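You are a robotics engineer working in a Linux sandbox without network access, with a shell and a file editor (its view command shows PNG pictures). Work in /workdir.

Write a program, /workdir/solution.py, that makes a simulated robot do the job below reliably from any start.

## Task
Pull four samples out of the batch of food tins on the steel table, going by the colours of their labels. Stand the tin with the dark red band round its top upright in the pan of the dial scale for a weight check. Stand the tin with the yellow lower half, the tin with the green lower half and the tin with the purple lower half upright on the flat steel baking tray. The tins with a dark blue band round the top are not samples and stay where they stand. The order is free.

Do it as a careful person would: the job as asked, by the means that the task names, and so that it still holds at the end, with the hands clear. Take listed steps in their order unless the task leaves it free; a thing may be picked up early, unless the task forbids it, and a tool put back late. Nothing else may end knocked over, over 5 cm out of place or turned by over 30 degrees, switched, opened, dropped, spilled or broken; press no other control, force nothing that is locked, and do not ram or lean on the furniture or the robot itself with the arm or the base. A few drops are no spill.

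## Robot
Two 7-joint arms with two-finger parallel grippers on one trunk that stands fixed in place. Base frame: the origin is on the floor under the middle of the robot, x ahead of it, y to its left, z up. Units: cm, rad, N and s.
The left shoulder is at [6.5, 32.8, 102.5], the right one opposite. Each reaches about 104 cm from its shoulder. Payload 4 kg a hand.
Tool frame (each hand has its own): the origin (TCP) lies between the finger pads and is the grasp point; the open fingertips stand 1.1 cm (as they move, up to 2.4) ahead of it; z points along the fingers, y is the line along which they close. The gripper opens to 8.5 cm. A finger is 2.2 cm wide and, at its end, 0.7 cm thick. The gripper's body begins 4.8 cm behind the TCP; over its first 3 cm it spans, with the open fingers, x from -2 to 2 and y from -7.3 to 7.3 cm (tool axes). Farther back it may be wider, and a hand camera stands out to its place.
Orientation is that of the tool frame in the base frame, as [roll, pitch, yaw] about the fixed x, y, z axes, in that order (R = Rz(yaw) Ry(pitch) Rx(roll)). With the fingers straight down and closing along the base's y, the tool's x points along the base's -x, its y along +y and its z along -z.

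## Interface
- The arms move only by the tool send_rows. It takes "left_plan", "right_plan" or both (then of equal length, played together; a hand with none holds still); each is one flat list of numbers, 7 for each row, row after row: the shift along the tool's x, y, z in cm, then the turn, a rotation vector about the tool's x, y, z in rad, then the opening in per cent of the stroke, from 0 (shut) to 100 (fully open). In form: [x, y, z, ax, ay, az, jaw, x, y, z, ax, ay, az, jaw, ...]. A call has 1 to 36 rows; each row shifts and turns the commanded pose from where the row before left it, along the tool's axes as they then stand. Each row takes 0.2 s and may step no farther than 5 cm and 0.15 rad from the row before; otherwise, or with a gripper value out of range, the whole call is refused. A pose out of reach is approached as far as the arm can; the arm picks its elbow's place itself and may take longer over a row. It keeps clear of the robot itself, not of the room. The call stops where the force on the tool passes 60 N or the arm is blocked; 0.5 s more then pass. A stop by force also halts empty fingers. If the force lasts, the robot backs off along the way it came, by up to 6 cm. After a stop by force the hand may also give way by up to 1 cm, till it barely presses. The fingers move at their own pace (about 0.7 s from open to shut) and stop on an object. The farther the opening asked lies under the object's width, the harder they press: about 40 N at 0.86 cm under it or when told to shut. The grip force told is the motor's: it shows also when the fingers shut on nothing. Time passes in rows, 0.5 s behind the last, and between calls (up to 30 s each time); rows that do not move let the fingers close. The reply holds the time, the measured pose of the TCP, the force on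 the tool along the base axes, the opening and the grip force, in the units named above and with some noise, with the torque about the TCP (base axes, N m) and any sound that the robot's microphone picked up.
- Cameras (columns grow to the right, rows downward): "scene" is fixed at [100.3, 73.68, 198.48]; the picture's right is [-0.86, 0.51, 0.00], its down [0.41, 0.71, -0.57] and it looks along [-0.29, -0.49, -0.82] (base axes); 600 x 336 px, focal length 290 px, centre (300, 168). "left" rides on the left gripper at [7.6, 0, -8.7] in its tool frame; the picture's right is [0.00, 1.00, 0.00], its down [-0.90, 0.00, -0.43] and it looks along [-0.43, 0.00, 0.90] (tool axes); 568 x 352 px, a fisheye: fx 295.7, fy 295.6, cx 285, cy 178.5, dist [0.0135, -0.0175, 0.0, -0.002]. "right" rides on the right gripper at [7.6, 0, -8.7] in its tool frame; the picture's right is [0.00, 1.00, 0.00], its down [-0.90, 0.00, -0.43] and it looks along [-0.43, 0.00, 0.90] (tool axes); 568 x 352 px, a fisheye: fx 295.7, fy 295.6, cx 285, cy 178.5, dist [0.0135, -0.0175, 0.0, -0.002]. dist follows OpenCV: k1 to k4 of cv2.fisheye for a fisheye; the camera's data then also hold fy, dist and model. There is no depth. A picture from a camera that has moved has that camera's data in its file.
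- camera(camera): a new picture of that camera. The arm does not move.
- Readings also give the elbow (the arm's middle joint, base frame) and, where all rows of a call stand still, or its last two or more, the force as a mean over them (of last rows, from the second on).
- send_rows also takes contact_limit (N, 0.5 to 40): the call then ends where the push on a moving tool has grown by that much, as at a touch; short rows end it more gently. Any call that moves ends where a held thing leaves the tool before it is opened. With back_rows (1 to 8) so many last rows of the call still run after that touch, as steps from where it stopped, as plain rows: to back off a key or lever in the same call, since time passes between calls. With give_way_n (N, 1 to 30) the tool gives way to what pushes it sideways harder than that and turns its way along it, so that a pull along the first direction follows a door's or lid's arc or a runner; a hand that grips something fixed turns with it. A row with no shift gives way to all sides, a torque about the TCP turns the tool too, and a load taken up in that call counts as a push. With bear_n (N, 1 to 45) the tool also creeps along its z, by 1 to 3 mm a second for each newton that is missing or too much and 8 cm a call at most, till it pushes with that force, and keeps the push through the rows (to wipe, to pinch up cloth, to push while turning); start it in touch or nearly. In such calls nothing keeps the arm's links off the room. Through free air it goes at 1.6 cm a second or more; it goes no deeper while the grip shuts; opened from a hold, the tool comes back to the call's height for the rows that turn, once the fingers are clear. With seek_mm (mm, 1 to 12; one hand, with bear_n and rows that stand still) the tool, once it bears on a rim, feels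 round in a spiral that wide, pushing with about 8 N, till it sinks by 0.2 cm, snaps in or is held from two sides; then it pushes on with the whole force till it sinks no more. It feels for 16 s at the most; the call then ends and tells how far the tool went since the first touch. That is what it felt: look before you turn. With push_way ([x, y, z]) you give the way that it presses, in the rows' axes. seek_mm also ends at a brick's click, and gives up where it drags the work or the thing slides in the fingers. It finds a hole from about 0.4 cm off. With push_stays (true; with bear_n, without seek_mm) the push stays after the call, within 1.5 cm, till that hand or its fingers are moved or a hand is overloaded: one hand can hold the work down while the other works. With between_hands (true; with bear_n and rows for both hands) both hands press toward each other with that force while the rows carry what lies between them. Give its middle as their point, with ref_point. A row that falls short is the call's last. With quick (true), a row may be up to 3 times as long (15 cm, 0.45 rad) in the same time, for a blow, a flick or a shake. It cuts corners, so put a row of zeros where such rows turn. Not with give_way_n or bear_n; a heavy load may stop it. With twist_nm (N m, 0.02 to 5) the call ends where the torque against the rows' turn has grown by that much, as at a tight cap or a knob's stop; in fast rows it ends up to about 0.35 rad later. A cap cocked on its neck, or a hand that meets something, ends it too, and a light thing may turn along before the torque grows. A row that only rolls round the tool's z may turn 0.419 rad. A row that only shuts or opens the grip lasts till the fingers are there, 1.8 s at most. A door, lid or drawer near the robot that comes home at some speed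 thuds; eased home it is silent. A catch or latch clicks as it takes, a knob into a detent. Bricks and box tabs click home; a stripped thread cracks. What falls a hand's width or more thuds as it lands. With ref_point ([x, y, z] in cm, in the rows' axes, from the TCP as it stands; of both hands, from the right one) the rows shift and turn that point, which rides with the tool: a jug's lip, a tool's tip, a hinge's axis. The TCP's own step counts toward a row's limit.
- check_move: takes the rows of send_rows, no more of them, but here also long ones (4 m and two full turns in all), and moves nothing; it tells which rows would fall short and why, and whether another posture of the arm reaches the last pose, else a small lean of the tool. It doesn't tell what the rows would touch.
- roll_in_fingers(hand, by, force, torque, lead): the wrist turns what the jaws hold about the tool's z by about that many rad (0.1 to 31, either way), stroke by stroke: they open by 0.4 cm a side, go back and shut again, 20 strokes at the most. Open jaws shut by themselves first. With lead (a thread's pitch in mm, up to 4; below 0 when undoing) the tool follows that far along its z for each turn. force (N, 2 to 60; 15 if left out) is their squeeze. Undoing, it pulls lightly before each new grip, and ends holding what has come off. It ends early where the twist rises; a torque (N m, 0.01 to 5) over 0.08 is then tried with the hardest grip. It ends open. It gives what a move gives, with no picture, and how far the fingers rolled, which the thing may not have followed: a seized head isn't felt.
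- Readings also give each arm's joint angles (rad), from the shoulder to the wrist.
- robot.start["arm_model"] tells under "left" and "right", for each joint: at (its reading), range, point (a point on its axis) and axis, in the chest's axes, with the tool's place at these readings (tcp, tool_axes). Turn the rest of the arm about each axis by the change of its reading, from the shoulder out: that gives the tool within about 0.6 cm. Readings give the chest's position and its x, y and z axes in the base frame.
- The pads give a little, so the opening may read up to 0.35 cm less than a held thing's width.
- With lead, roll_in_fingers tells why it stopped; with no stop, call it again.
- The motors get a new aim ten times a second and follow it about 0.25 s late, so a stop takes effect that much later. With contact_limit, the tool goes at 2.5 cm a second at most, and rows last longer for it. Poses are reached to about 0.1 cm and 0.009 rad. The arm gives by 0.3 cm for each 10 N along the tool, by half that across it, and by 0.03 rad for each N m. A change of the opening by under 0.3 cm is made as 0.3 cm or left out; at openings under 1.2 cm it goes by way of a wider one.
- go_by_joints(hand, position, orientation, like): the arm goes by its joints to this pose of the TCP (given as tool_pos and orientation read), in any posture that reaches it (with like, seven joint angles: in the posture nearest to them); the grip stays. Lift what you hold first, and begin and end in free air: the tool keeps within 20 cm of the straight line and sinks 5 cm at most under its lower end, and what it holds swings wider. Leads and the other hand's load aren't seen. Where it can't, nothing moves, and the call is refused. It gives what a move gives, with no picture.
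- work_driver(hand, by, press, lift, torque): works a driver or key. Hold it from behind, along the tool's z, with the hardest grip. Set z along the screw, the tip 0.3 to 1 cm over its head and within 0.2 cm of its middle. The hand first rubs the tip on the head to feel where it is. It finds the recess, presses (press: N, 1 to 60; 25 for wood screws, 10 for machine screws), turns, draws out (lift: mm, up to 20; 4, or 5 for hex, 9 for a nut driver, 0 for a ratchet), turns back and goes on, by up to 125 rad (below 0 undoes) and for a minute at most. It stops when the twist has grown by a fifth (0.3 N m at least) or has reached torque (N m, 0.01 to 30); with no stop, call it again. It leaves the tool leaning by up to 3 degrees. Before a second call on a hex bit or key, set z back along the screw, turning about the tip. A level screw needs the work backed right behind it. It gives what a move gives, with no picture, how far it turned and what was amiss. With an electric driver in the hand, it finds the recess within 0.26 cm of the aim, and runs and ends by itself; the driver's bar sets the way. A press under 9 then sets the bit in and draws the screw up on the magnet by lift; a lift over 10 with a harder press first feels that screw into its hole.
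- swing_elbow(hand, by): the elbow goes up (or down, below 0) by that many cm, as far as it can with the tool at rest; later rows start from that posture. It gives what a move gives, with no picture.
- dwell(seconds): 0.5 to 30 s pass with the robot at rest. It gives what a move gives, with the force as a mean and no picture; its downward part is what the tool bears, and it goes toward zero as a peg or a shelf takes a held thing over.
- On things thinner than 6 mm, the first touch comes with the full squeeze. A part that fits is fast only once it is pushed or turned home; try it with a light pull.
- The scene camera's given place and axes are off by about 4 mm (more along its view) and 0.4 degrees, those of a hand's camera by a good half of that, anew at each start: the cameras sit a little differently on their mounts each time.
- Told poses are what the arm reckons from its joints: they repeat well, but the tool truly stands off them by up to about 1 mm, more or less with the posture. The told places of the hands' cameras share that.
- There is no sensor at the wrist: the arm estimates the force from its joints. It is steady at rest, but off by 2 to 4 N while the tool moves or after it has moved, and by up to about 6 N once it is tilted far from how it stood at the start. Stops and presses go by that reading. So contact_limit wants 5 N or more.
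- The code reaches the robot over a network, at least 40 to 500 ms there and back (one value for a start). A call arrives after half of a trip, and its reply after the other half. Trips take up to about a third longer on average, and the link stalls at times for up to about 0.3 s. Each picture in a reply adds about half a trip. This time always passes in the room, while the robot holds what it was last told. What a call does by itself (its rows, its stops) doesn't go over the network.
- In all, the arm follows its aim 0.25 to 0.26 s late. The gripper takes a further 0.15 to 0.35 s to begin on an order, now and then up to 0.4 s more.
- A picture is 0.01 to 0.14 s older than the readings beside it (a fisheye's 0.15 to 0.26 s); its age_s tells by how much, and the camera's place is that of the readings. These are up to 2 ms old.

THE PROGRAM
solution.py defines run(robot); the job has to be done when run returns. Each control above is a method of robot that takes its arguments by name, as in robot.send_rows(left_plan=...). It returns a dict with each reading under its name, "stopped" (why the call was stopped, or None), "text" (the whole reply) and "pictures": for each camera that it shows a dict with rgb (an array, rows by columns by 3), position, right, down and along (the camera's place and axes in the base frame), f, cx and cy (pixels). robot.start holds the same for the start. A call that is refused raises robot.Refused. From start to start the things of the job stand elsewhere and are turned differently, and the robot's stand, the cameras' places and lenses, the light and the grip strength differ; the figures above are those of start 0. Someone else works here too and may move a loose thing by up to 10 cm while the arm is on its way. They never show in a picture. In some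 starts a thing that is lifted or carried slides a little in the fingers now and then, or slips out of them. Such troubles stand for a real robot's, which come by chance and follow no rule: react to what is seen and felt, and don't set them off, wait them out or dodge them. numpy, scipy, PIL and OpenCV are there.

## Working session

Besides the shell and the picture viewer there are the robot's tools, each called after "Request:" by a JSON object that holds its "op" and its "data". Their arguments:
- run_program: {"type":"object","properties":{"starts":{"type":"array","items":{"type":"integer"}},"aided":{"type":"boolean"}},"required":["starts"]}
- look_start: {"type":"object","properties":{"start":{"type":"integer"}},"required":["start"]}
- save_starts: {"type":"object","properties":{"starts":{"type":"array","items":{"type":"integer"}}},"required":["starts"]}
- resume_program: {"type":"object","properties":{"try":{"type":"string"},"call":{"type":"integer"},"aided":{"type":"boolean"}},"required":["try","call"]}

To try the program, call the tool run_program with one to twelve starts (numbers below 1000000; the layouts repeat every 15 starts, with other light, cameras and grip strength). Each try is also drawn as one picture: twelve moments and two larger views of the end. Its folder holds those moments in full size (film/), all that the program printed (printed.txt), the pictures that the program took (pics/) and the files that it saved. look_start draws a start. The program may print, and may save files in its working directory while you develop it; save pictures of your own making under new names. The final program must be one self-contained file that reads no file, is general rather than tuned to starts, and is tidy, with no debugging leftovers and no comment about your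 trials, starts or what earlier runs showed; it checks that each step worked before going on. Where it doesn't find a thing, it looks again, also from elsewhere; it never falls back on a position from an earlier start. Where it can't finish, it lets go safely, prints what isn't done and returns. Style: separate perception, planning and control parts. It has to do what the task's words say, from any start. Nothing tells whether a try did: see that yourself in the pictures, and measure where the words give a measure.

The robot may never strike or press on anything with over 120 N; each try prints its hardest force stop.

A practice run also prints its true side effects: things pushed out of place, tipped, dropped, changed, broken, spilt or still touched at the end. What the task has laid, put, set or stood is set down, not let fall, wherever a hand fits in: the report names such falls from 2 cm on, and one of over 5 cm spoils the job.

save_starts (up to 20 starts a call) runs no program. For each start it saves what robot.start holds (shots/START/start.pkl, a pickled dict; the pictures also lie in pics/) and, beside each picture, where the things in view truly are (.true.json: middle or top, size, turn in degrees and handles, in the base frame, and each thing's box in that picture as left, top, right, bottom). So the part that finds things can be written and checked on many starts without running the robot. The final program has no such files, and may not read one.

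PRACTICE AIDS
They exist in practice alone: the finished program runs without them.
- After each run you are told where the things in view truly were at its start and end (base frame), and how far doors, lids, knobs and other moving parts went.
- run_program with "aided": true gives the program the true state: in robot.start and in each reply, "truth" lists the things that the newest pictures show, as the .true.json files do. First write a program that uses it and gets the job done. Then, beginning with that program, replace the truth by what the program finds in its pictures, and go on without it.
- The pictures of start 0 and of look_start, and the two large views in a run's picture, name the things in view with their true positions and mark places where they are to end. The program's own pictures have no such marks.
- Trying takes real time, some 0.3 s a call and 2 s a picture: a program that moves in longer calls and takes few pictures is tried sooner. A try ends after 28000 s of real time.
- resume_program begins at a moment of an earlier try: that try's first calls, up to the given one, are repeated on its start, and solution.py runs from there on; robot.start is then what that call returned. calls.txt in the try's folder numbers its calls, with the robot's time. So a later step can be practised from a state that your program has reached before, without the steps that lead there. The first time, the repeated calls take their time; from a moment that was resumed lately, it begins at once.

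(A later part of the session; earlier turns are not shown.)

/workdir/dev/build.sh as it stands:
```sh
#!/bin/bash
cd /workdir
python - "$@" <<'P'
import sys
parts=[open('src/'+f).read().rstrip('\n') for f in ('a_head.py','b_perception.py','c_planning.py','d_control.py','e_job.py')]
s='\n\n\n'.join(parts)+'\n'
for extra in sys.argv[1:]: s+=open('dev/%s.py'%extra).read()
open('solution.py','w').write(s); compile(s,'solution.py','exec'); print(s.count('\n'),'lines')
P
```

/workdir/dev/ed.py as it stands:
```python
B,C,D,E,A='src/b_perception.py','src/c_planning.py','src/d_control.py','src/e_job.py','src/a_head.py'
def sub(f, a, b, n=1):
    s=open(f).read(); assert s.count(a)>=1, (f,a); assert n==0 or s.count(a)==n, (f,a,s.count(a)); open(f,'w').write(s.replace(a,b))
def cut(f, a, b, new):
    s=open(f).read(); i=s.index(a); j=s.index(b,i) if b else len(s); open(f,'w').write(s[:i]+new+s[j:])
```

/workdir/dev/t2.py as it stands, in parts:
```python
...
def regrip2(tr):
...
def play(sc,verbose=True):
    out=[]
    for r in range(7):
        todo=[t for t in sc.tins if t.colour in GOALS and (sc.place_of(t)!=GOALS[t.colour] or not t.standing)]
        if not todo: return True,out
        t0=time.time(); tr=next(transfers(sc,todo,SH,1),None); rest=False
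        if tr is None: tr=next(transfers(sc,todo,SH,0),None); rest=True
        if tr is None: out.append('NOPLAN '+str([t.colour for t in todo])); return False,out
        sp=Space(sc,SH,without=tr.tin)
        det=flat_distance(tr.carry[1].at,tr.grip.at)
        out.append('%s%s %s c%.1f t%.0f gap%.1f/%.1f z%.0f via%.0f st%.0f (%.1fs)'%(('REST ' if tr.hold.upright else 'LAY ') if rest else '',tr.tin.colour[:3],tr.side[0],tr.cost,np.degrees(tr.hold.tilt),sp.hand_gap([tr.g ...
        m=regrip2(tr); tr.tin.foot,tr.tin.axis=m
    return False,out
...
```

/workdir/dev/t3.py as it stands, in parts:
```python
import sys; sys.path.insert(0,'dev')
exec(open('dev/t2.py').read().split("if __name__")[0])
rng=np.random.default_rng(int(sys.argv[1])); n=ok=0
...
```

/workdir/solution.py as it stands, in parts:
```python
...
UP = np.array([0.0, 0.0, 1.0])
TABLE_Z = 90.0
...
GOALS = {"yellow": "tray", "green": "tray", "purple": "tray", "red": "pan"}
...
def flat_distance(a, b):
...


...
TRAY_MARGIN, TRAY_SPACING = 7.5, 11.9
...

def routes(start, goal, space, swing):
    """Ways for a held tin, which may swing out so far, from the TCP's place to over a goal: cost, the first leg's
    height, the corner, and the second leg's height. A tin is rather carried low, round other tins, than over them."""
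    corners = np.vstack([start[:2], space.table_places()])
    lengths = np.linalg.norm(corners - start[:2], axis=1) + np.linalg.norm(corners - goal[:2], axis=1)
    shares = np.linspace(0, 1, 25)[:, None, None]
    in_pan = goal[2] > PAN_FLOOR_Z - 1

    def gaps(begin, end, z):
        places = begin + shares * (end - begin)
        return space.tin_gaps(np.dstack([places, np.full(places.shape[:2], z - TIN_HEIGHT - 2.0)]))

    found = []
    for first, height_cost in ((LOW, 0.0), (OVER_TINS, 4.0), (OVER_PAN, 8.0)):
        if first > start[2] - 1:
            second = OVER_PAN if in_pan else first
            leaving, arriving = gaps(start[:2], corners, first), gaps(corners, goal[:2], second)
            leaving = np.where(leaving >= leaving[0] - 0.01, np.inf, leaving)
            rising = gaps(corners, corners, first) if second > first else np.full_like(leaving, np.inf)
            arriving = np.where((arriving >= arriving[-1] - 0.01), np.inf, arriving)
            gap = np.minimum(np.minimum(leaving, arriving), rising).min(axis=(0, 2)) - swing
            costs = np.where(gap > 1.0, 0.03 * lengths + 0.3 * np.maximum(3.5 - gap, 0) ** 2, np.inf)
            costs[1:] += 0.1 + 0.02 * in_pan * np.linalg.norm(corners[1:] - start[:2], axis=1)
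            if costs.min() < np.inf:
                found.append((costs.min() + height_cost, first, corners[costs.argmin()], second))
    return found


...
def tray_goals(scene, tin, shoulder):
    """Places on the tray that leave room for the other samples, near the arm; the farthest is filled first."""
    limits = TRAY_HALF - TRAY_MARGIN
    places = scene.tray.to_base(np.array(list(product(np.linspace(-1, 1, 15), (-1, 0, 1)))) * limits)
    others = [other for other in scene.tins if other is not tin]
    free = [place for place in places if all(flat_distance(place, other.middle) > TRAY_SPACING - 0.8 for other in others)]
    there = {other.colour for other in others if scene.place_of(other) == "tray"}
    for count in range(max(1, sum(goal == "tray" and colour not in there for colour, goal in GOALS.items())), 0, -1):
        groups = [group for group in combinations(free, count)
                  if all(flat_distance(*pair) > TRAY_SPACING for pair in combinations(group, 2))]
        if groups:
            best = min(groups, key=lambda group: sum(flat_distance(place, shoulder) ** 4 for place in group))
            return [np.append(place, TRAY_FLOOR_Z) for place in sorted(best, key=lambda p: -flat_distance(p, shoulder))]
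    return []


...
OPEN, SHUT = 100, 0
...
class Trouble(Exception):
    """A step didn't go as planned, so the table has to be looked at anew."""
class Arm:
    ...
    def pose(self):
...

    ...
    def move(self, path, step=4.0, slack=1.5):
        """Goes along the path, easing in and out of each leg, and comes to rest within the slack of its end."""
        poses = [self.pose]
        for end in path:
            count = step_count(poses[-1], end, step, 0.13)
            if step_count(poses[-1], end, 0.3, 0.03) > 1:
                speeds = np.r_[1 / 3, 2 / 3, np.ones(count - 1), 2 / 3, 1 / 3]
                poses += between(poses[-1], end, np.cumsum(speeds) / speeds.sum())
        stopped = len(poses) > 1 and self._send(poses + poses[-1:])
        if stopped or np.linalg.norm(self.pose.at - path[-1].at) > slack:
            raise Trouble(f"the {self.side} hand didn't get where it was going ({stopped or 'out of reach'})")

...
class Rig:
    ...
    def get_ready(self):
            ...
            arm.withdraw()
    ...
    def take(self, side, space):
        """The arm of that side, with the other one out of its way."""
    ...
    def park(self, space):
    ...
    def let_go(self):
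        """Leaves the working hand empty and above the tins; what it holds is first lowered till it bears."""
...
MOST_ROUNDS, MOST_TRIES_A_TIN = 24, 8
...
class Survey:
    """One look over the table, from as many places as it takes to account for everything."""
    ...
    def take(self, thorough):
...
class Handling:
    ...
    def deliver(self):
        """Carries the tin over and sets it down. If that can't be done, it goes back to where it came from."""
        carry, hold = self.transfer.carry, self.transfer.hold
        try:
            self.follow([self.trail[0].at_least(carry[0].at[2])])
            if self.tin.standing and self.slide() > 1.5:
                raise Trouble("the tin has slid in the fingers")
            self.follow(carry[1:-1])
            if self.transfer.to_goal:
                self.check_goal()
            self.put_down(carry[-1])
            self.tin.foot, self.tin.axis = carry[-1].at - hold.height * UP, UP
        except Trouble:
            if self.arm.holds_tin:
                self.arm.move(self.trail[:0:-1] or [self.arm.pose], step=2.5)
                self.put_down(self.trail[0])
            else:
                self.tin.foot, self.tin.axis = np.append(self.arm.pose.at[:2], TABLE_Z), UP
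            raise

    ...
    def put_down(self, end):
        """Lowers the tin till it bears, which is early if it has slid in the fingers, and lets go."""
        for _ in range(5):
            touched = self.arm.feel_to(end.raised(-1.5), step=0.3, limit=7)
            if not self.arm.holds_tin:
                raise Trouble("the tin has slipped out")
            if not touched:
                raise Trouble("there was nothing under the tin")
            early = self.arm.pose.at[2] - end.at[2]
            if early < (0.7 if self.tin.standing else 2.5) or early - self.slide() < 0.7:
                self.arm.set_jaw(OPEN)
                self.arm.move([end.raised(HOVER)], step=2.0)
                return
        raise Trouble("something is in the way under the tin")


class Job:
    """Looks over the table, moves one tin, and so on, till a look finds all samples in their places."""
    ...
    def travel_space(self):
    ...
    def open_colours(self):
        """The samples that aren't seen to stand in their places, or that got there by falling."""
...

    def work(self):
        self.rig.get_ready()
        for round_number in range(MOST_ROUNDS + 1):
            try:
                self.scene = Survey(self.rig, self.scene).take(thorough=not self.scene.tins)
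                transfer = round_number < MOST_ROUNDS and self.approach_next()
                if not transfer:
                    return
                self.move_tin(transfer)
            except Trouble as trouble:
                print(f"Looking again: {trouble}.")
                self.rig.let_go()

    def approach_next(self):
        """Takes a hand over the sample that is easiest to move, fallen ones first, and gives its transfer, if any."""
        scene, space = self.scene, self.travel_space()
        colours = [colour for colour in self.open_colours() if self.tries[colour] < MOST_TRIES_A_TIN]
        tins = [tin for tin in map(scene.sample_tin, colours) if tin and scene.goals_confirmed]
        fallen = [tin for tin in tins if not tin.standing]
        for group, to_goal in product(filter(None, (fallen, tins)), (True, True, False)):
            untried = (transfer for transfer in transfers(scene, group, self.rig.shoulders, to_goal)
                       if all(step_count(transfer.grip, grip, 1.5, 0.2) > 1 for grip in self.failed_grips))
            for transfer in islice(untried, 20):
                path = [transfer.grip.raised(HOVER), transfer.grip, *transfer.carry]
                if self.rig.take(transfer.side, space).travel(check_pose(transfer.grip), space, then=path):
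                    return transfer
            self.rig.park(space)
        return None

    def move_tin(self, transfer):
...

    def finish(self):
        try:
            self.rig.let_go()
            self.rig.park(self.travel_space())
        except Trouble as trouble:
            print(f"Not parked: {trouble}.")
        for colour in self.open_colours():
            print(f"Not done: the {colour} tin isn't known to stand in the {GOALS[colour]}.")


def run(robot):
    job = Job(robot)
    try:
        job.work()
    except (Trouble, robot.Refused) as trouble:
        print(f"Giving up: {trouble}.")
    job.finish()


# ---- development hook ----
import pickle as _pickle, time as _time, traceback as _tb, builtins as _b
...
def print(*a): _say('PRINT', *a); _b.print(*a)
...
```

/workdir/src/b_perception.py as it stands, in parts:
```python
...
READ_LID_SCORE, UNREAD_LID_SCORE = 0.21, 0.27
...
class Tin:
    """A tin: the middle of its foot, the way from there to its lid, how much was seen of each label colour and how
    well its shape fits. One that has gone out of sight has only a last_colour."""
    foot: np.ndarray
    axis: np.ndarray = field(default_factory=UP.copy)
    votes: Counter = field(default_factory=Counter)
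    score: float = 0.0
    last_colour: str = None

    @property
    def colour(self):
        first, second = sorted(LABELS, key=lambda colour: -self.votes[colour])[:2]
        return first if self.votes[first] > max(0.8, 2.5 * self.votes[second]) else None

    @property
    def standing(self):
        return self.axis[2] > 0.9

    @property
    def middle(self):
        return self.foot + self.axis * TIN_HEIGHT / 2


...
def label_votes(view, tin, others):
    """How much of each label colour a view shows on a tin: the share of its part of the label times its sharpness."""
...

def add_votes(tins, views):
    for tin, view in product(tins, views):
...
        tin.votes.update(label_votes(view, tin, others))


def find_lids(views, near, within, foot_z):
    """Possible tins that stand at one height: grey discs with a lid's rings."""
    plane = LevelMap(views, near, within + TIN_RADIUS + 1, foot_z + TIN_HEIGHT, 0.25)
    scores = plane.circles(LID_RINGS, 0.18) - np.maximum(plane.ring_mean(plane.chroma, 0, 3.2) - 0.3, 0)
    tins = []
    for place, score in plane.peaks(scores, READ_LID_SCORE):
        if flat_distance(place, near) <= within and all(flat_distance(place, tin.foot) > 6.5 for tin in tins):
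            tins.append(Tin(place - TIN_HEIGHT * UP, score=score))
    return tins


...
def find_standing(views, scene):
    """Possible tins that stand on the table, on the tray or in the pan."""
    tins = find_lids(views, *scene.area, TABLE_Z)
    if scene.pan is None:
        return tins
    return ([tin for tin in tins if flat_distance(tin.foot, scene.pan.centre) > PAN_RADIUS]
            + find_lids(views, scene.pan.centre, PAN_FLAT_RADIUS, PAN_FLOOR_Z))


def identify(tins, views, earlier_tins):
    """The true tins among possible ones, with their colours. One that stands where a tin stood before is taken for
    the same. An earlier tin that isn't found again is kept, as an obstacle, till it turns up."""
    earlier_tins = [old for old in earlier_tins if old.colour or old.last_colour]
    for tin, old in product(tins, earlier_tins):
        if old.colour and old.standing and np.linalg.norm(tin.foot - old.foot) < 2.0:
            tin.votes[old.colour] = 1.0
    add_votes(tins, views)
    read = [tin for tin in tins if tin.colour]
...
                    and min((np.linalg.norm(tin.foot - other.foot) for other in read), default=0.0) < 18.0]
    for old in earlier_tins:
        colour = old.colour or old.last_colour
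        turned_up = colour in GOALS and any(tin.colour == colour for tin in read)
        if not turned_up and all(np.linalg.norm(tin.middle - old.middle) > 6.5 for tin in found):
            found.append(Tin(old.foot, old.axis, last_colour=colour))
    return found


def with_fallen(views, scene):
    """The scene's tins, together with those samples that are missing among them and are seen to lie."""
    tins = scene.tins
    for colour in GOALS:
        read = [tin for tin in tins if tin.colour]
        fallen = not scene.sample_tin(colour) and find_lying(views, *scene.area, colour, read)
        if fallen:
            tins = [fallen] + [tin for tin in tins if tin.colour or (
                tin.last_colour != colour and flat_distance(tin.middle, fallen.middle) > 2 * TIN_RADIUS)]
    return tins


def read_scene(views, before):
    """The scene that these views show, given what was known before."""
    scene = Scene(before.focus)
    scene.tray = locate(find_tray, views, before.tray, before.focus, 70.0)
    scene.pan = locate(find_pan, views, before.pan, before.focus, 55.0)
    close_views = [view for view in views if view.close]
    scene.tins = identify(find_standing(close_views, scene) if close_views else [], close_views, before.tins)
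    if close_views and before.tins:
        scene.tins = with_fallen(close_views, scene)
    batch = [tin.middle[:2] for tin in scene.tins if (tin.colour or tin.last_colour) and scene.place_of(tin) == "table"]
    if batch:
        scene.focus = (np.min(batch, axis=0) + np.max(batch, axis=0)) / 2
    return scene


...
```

```bash
cd /workdir; python - <<'P'
import sys; sys.path.insert(0,'dev')
from ed import *
sub(C,'''    free = [place for place in places if all(flat_distance(place, other.middle) > TRAY_SPACING - 0.8 for other in others)]
''','''    free = [place for place in places
            if all(flat_distance(place, other.middle) > TRAY_SPACING - 0.8 for other in others)]
''')
sub(C,'''def routes(start''','''def carried(tin, start, end):
    """The foot and the axis of a held tin after the hand has gone from one pose to another."""
    turn = end.axes @ start.axes.T
    return end.at + turn @ (tin.foot - start.at), turn @ tin.axis


def routes(start''')
sub(E,"        carry, hold = self.transfer.carry, self.transfer.hold\n","        carry = self.transfer.carry\n")
sub(E,"= carry[-1].at - hold.height * UP, UP","= carried(self.tin, self.trail[0], carry[-1])")
sub(E,"""                self.tin.foot, self.tin.axis = np.append(self.arm.pose.at[:2], TABLE_Z), UP
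""","""                self.tin.foot, self.tin.axis = np.append(self.arm.pose.at[:2], TABLE_Z), UP
""")
cut(B,'def identify(','def with_fallen(','''def identify(tins, views, earlier_tins):
    """The true tins among possible ones, with their colours. One that stands where a tin stood before is taken for
    the same. An earlier tin that isn't found again is kept, as an obstacle, till it turns up."""
    earlier_tins = [old for old in earlier_tins if old.known_as]
    for tin, old in product(tins, earlier_tins):
        if old.colour and old.standing and np.linalg.norm(tin.foot - old.foot) < 2.0:
            tin.votes[old.colour] = 1.0
    for tin, view in product(tins, views):
        others = [other for other in tins if other is not tin and other.score > UNREAD_LID_SCORE]
        tin.votes.update(label_votes(view, tin, others))
    read = [tin for tin in tins if tin.colour]
    found = read + [tin for tin in tins if not tin.colour and tin.score > UNREAD_LID_SCORE
                    and any(np.linalg.norm(tin.foot - other.foot) < 18.0 for other in read or tins)]
    expected = Counter(old.known_as for old in earlier_tins if old.known_as not in GOALS) + Counter(list(GOALS))
    missing = expected - Counter(tin.colour for tin in read)
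    return found + [Tin(old.foot, old.axis, last_colour=old.known_as) for old in earlier_tins if old.known_as in missing
                    and all(np.linalg.norm(tin.middle - old.middle) > 6.5 for tin in found)]


''')
cut(B,'def add_votes(','def find_lids(','')
sub(B,'''    @property
    def standing(self):''','''    @property
    def known_as(self):
        return self.colour or self.last_colour

    @property
    def standing(self):''')
sub(B,"if (tin.colour or tin.last_colour) and scene","if tin.known_as and scene")
sub(B,"    if scene.pan is None:\n        return tins","    if not scene.pan:\n        return tins")
sub(D,'''        if stopped or np.linalg.norm(self.pose.at''','''        if self.jaw == SHUT and not self.holds_tin:
            raise Trouble("the tin has slipped out of the fingers")
        if stopped or np.linalg.norm(self.pose.at''')
sub(E,'raise Trouble("the tin has slipped out")','raise Trouble("the tin has slipped out of the fingers")')
cut(E,'    def work(self):','    def approach_next(','''    def work(self):
        """The first look is a thorough one, and so is the last before a sample is given up."""
        self.rig.get_ready()
        thorough = True
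        for round_number in range(MOST_ROUNDS + 1):
            try:
                self.scene = Survey(self.rig, self.scene).take(thorough)
                transfer = round_number < MOST_ROUNDS and self.approach_next()
                if not transfer and (thorough or not self.open_colours()):
                    return
                thorough = not transfer
                if transfer:
                    self.move_tin(transfer)
                else:
                    self.failed_grips.clear()
            except Trouble as trouble:
                print(f"Looking again: {trouble}.")
                self.rig.let_go()

''')
cut(E,'    def finish(self):',None,'''    def finish(self):
        """Leaves the hands empty and clear, and tells what isn't done."""
        try:
            self.rig.let_go()
            self.rig.park(self.travel_space())
        except (Trouble, self.rig.robot.Refused) as trouble:
            print(f"Not parked: {trouble}.")
        for colour in self.open_colours():
            print(f"Not done: the {colour} tin isn't known to stand in the {GOALS[colour]}.")


def run(robot):
    """Does the job. Whatever ends it early, no tin is left in a hand."""
    job = Job(robot)
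    try:
        job.work()
    except Exception as error:
        print(f"Giving up: {error!r}")
    job.finish()
''')
sub('dev/t2.py',"m=regrip2(tr)","m=carried(tr.tin,tr.grip,tr.carry[-1])")
P
dev/build.sh; awk 'length>120 {print FNR": "length}' solution.py; python - <<'P'
import ast,re,collections
s=open('/workdir/solution.py').read(); t=ast.parse(s)
names=set()
for n in ast.walk(t):
    if isinstance(n,(ast.FunctionDef,ast.ClassDef)): names.add(n.name)
    if isinstance(n,ast.alias): names.add(n.asname or n.name)
for n in t.body:
    if isinstance(n,ast.Assign): names|={x.id for g in n.targets for x in ast.walk(g) if isinstance(x,ast.Name)}
print('used once:',[n for n in names if len(re.findall(r'\b%s\b'%n,s))<2])
import builtins
defined=names|set(dir(builtins))
for f in ast.walk(t):
    if isinstance(f,ast.FunctionDef):
        st={x.id for x in ast.walk(f) if isinstance(x,ast.Name) and isinstance(x.ctx,ast.Store)}|{a.arg for x in ast.walk(f) if isinstance(x,ast.arguments) for a in x.args+x.kwonlyargs+[y for y in (x.vararg,x.kwarg) if y]}
        ld={x.id for x in ast.walk(f) if isinstance(x,ast.Name) and isinstance(x.ctx,ast.Load)}
        if st-ld-{'_','self'}: print('unused in',f.name,st-ld-{'_','self'})
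        if ld-st-defined: print('free in',f.name,ld-st-defined)
print(max((f.end_lineno-f.lineno,f.name) for f in ast.walk(t) if isinstance(f,ast.FunctionDef)))
P
sed -n '/^def outline_scores/,/^def aim_of/p' src/b_perception.py
```

```text
1281 lines
used once: []
free in run {'error'}
free in fit {'near', 'within', 'clutter', 'at', 'plane'}
free in gaps {'shares'}
free in work {'trouble'}
free in finish {'trouble'}
(25, 'routes')
def outline_scores(view, middles, yaws, slack):
    """How well edges run along the outlines of lying tins with these middles and yaws, and how much of each is seen."""
    axes = np.column_stack([np.cos(yaws), np.sin(yaws), np.zeros_like(yaws)])
    towards = view.position - middles
    towards -= (towards * axes).sum(axis=1, keepdims=True) * axes
    distance = np.linalg.norm(towards, axis=1, keepdims=True)
    run, end = np.linspace(-0.92, 0.92, 12), np.ones(12)
    along = np.r_[run, run, end, -end] * (TIN_HEIGHT / 2 - 0.1)
    angles = np.r_[end, -end, run, run] * np.arccos(TIN_RADIUS / distance)
    front, side = (TIN_RADIUS / distance * way for way in (towards, np.cross(axes, towards)))
    pixels = project(view.camera, middles[:, None] + along[:, None] * axes[:, None]
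                     + np.cos(angles)[..., None] * front[:, None] + np.sin(angles)[..., None] * side[:, None])
    du, dv = np.gradient(pixels.reshape(-1, 4, 12, 2), axis=2).reshape(-1, 48, 2).transpose(2, 0, 1)
    tensor = cv2.GaussianBlur(view.tensor, (0, 0), 0.7 + slack * view.camera["f"] / distance.mean())
    xx, xy, yy = np.moveaxis(sample(tensor, pixels), -1, 0)
    fits = ((xx - yy) * (dv * dv - du * du) - 4 * xy * du * dv) / (du * du + dv * dv + 1e-9)
    seen = sample(view.usable, pixels)
    return (fits * seen).mean(axis=1), seen.mean(axis=1)


def fit_lying(views, place, yaw, within, turn):
    """The tin, lying on the table or the tray, that fits the views best within a distance and a turn of a guess."""
    best = np.array([*place[:2], TABLE_Z + TIN_RADIUS, yaw])
    weights = [view.sharpness(best[None, None, :3], UP).item() ** 2 + 1e-9 for view in views]
    for step, reach, rises, turns in ((0.5, within, [0.0], np.arange(-turn, turn + 0.1, 0.12)),
                                      (0.1, 0.6, [0.0, TRAY_FLOOR_Z - TABLE_Z], np.linspace(-0.12, 0.12, 9))):
        shifts = np.arange(-reach, reach + step / 2, step)
        tries = best + np.array(list(product(shifts, shifts, rises, turns)))
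        fits, seen = np.average([outline_scores(view, tries[:, :3], tries[:, 3], 0.4 * step) for view in views],
                                axis=0, weights=weights)
        scores = fits / np.maximum(seen, 0.7)
        best = tries[scores.argmax()]
    return Tin(best[:3] - heading(best[3]) * TIN_HEIGHT / 2, heading(best[3]), score=scores.max())


def find_lying(views, near, within, colour, others):
    """A tin of this colour that has fallen over, if any: a patch of the colour with a tin's outline and label."""
    plane = LevelMap(views, near, within, TABLE_Z + TIN_RADIUS + 2.0, 0.5)
    patches = plane.ring_mean(plane.blend(has_colour(colour, plane.shades)), 0, 2.5)
    for place, _ in islice(plane.peaks(patches, 0.15), 4):
        tin = fit_lying(views, place, 0.0, 6.0, np.pi / 2)
        both_ways = [tin, Tin(tin.foot + TIN_HEIGHT * tin.axis, -tin.axis, score=tin.score)]
        for each, view in product(both_ways, views):
            each.votes.update(label_votes(view, each, others))
        tin = max(both_ways, key=lambda each: max(each.votes.values(), default=0.0))
        if tin.colour == colour and tin.score > CLEAR_SCORE:
            return tin
    return None


def refit(view, tin):
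    """The tin as a close view shows it near its known place; None if it isn't seen there."""
    if tin.standing:
        foot, score = fit_lid(view, tin.foot, 3.0)
        seen = Tin(foot, score=score)
    else:
        seen = fit_lying([view], tin.middle, bearing(tin.axis), 2.5, 0.3)
    return seen if seen.score > CLEAR_SCORE and flat_distance(seen.middle, tin.middle) < 2.5 else None


@dataclass
class Scene:
    """What is known of the table: the middle of the batch, the tins, the tray and the pan."""
    focus: np.ndarray
    tins: list = field(default_factory=list)
    tray: Tray = None
    pan: Pan = None

    @property
    def area(self):
        """The middle and the radius of a circle well round the batch and the tray."""
        other_end = self.tray.centre[:2] if self.tray else self.focus
        return (self.focus + other_end) / 2, 45.0 + flat_distance(self.focus, other_end) / 2

    @property
    def goals_confirmed(self):
        return all(goal and goal.confirmed for goal in (self.tray, self.pan))

    def sample_tin(self, colour):
        tins = [tin for tin in self.tins if tin.colour == colour]
        return max(tins, key=lambda tin: tin.votes[colour] * tin.score, default=None)

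    def place_of(self, tin):
        if tin.foot[2] > PAN_FLOOR_Z - 1:
            return "pan"
        return "tray" if self.tray and self.tray.inside_by(tin.foot) > TIN_RADIUS else "table"


def locate(find, views, known, near, within):
    """The tray or the pan. It is sought within a distance of a place till close views confirm it. From then on it is
    only sought near there, and given a new place where it is seen better or is clearly seen to have been moved."""
    settled = known is not None and known.confirmed
    found, score = find(views, known.centre, 12.0) if settled else find(views, near, within)
    if score < (CLEAR_SCORE if settled else FAINT_SCORE):
        return known
    close_views = [view for view in views if view.close]
    closer, close_score = find(close_views, found.centre, 3.0) if close_views else (None, 0.0)
    if close_score > CLEAR_SCORE:
        found = closer._replace(confirmed=close_score)
    if settled and found.confirmed < known.confirmed:
        return found if flat_distance(found.centre, known.centre) > (2.0 if found.confirmed else 3.0) else known
    return found


def find_standing(views, scene):
    """Possible tins that stand on the table, on the tray or in the pan."""
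    tins = find_lids(views, *scene.area, TABLE_Z)
    if not scene.pan:
        return tins
    return ([tin for tin in tins if flat_distance(tin.foot, scene.pan.centre) > PAN_RADIUS]
            + find_lids(views, scene.pan.centre, PAN_FLAT_RADIUS, PAN_FLOOR_Z))


def identify(tins, views, earlier_tins):
    """The true tins among possible ones, with their colours. One that stands where a tin stood before is taken for
    the same. An earlier tin that isn't found again is kept, as an obstacle, till it turns up."""
    earlier_tins = [old for old in earlier_tins if old.known_as]
    for tin, old in product(tins, earlier_tins):
        if old.colour and old.standing and np.linalg.norm(tin.foot - old.foot) < 2.0:
            tin.votes[old.colour] = 1.0
    for tin, view in product(tins, views):
        others = [other for other in tins if other is not tin and other.score > UNREAD_LID_SCORE]
        tin.votes.update(label_votes(view, tin, others))
    read = [tin for tin in tins if tin.colour]
    found = read + [tin for tin in tins if not tin.colour and tin.score > UNREAD_LID_SCORE
                    and any(np.linalg.norm(tin.foot - other.foot) < 18.0 for other in read or tins)]
    expected = Counter(old.known_as for old in earlier_tins if old.known_as not in GOALS) + Counter(list(GOALS))
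    missing = expected - Counter(tin.colour for tin in read)
    return found + [Tin(old.foot, old.axis, last_colour=old.known_as) for old in earlier_tins if old.known_as in missing
                    and all(np.linalg.norm(tin.middle - old.middle) > 6.5 for tin in found)]


def with_fallen(views, scene):
    """The scene's tins, together with those samples that are missing among them and are seen to lie."""
    tins = scene.tins
    for colour in GOALS:
        read = [tin for tin in tins if tin.colour]
        fallen = not scene.sample_tin(colour) and find_lying(views, *scene.area, colour, read)
        if fallen:
            tins = [fallen] + [tin for tin in tins if tin.colour or (
                tin.last_colour != colour and flat_distance(tin.middle, fallen.middle) > 2 * TIN_RADIUS)]
    return tins


def read_scene(views, before):
    """The scene that these views show, given what was known before."""
    scene = Scene(before.focus)
    scene.tray = locate(find_tray, views, before.tray, before.focus, 70.0)
    scene.pan = locate(find_pan, views, before.pan, before.focus, 55.0)
    close_views = [view for view in views if view.close]
    scene.tins = identify(find_standing(close_views, scene) if close_views else [], close_views, before.tins)
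    if close_views and before.tins:
        scene.tins = with_fallen(close_views, scene)
    batch = [tin.middle[:2] for tin in scene.tins if tin.known_as and scene.place_of(tin) == "table"]
    if batch:
        scene.focus = (np.min(batch, axis=0) + np.max(batch, axis=0)) / 2
    return scene


def aim_of(picture):
```

```bash
cd /workdir; ls; ls src dev; cat dev/build.sh; wc -l solution.py; grep -n "\brun\b" solution.py
```

```text
dev
pics
runs
shots
solution.py
src
start0
dev:
a.png
aided1.py
b.png
build.sh
depth.py
drop1.py
drops.py
ed.py
hook.py
lib.py
ly.py
ly2.py
ly3.py
m0.png
m12.png
m18.png
m6.png
n0.png
n21.png
o1.txt
o2.txt
p1.py
p2.py
p3.py
p4.py
q1.py
q2.py
replay.py
show.py
src_010
summ.sh
t1.py
t2.py
t3.py
v1.py

src:
a_head.py
b_perception.py
c_planning.py
d_control.py
e_job.py
#!/bin/bash
cd /workdir
python - "$@" <<'P'
import sys
parts=[open('src/'+f).read().rstrip('\n') for f in ('a_head.py','b_perception.py','c_planning.py','d_control.py','e_job.py')]
s='\n\n\n'.join(parts)+'\n'
for extra in sys.argv[1:]: s+=open('dev/%s.py'%extra).read()
open('solution.py','w').write(s); compile(s,'solution.py','exec'); print(s.count('\n'),'lines')
P
1281 solution.py
315:        """How well edges run along concentric circles about each place."""
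439:    """How well edges run along the outlines of lying tins with these middles and yaws, and how much of each is seen."""
444:    run, end = np.linspace(-0.92, 0.92, 12), np.ones(12)
445:    along = np.r_[run, run, end, -end] * (TIN_HEIGHT / 2 - 0.1)
446:    angles = np.r_[end, -end, run, run] * np.arccos(TIN_RADIUS / distance)
1274:def run(robot):
```

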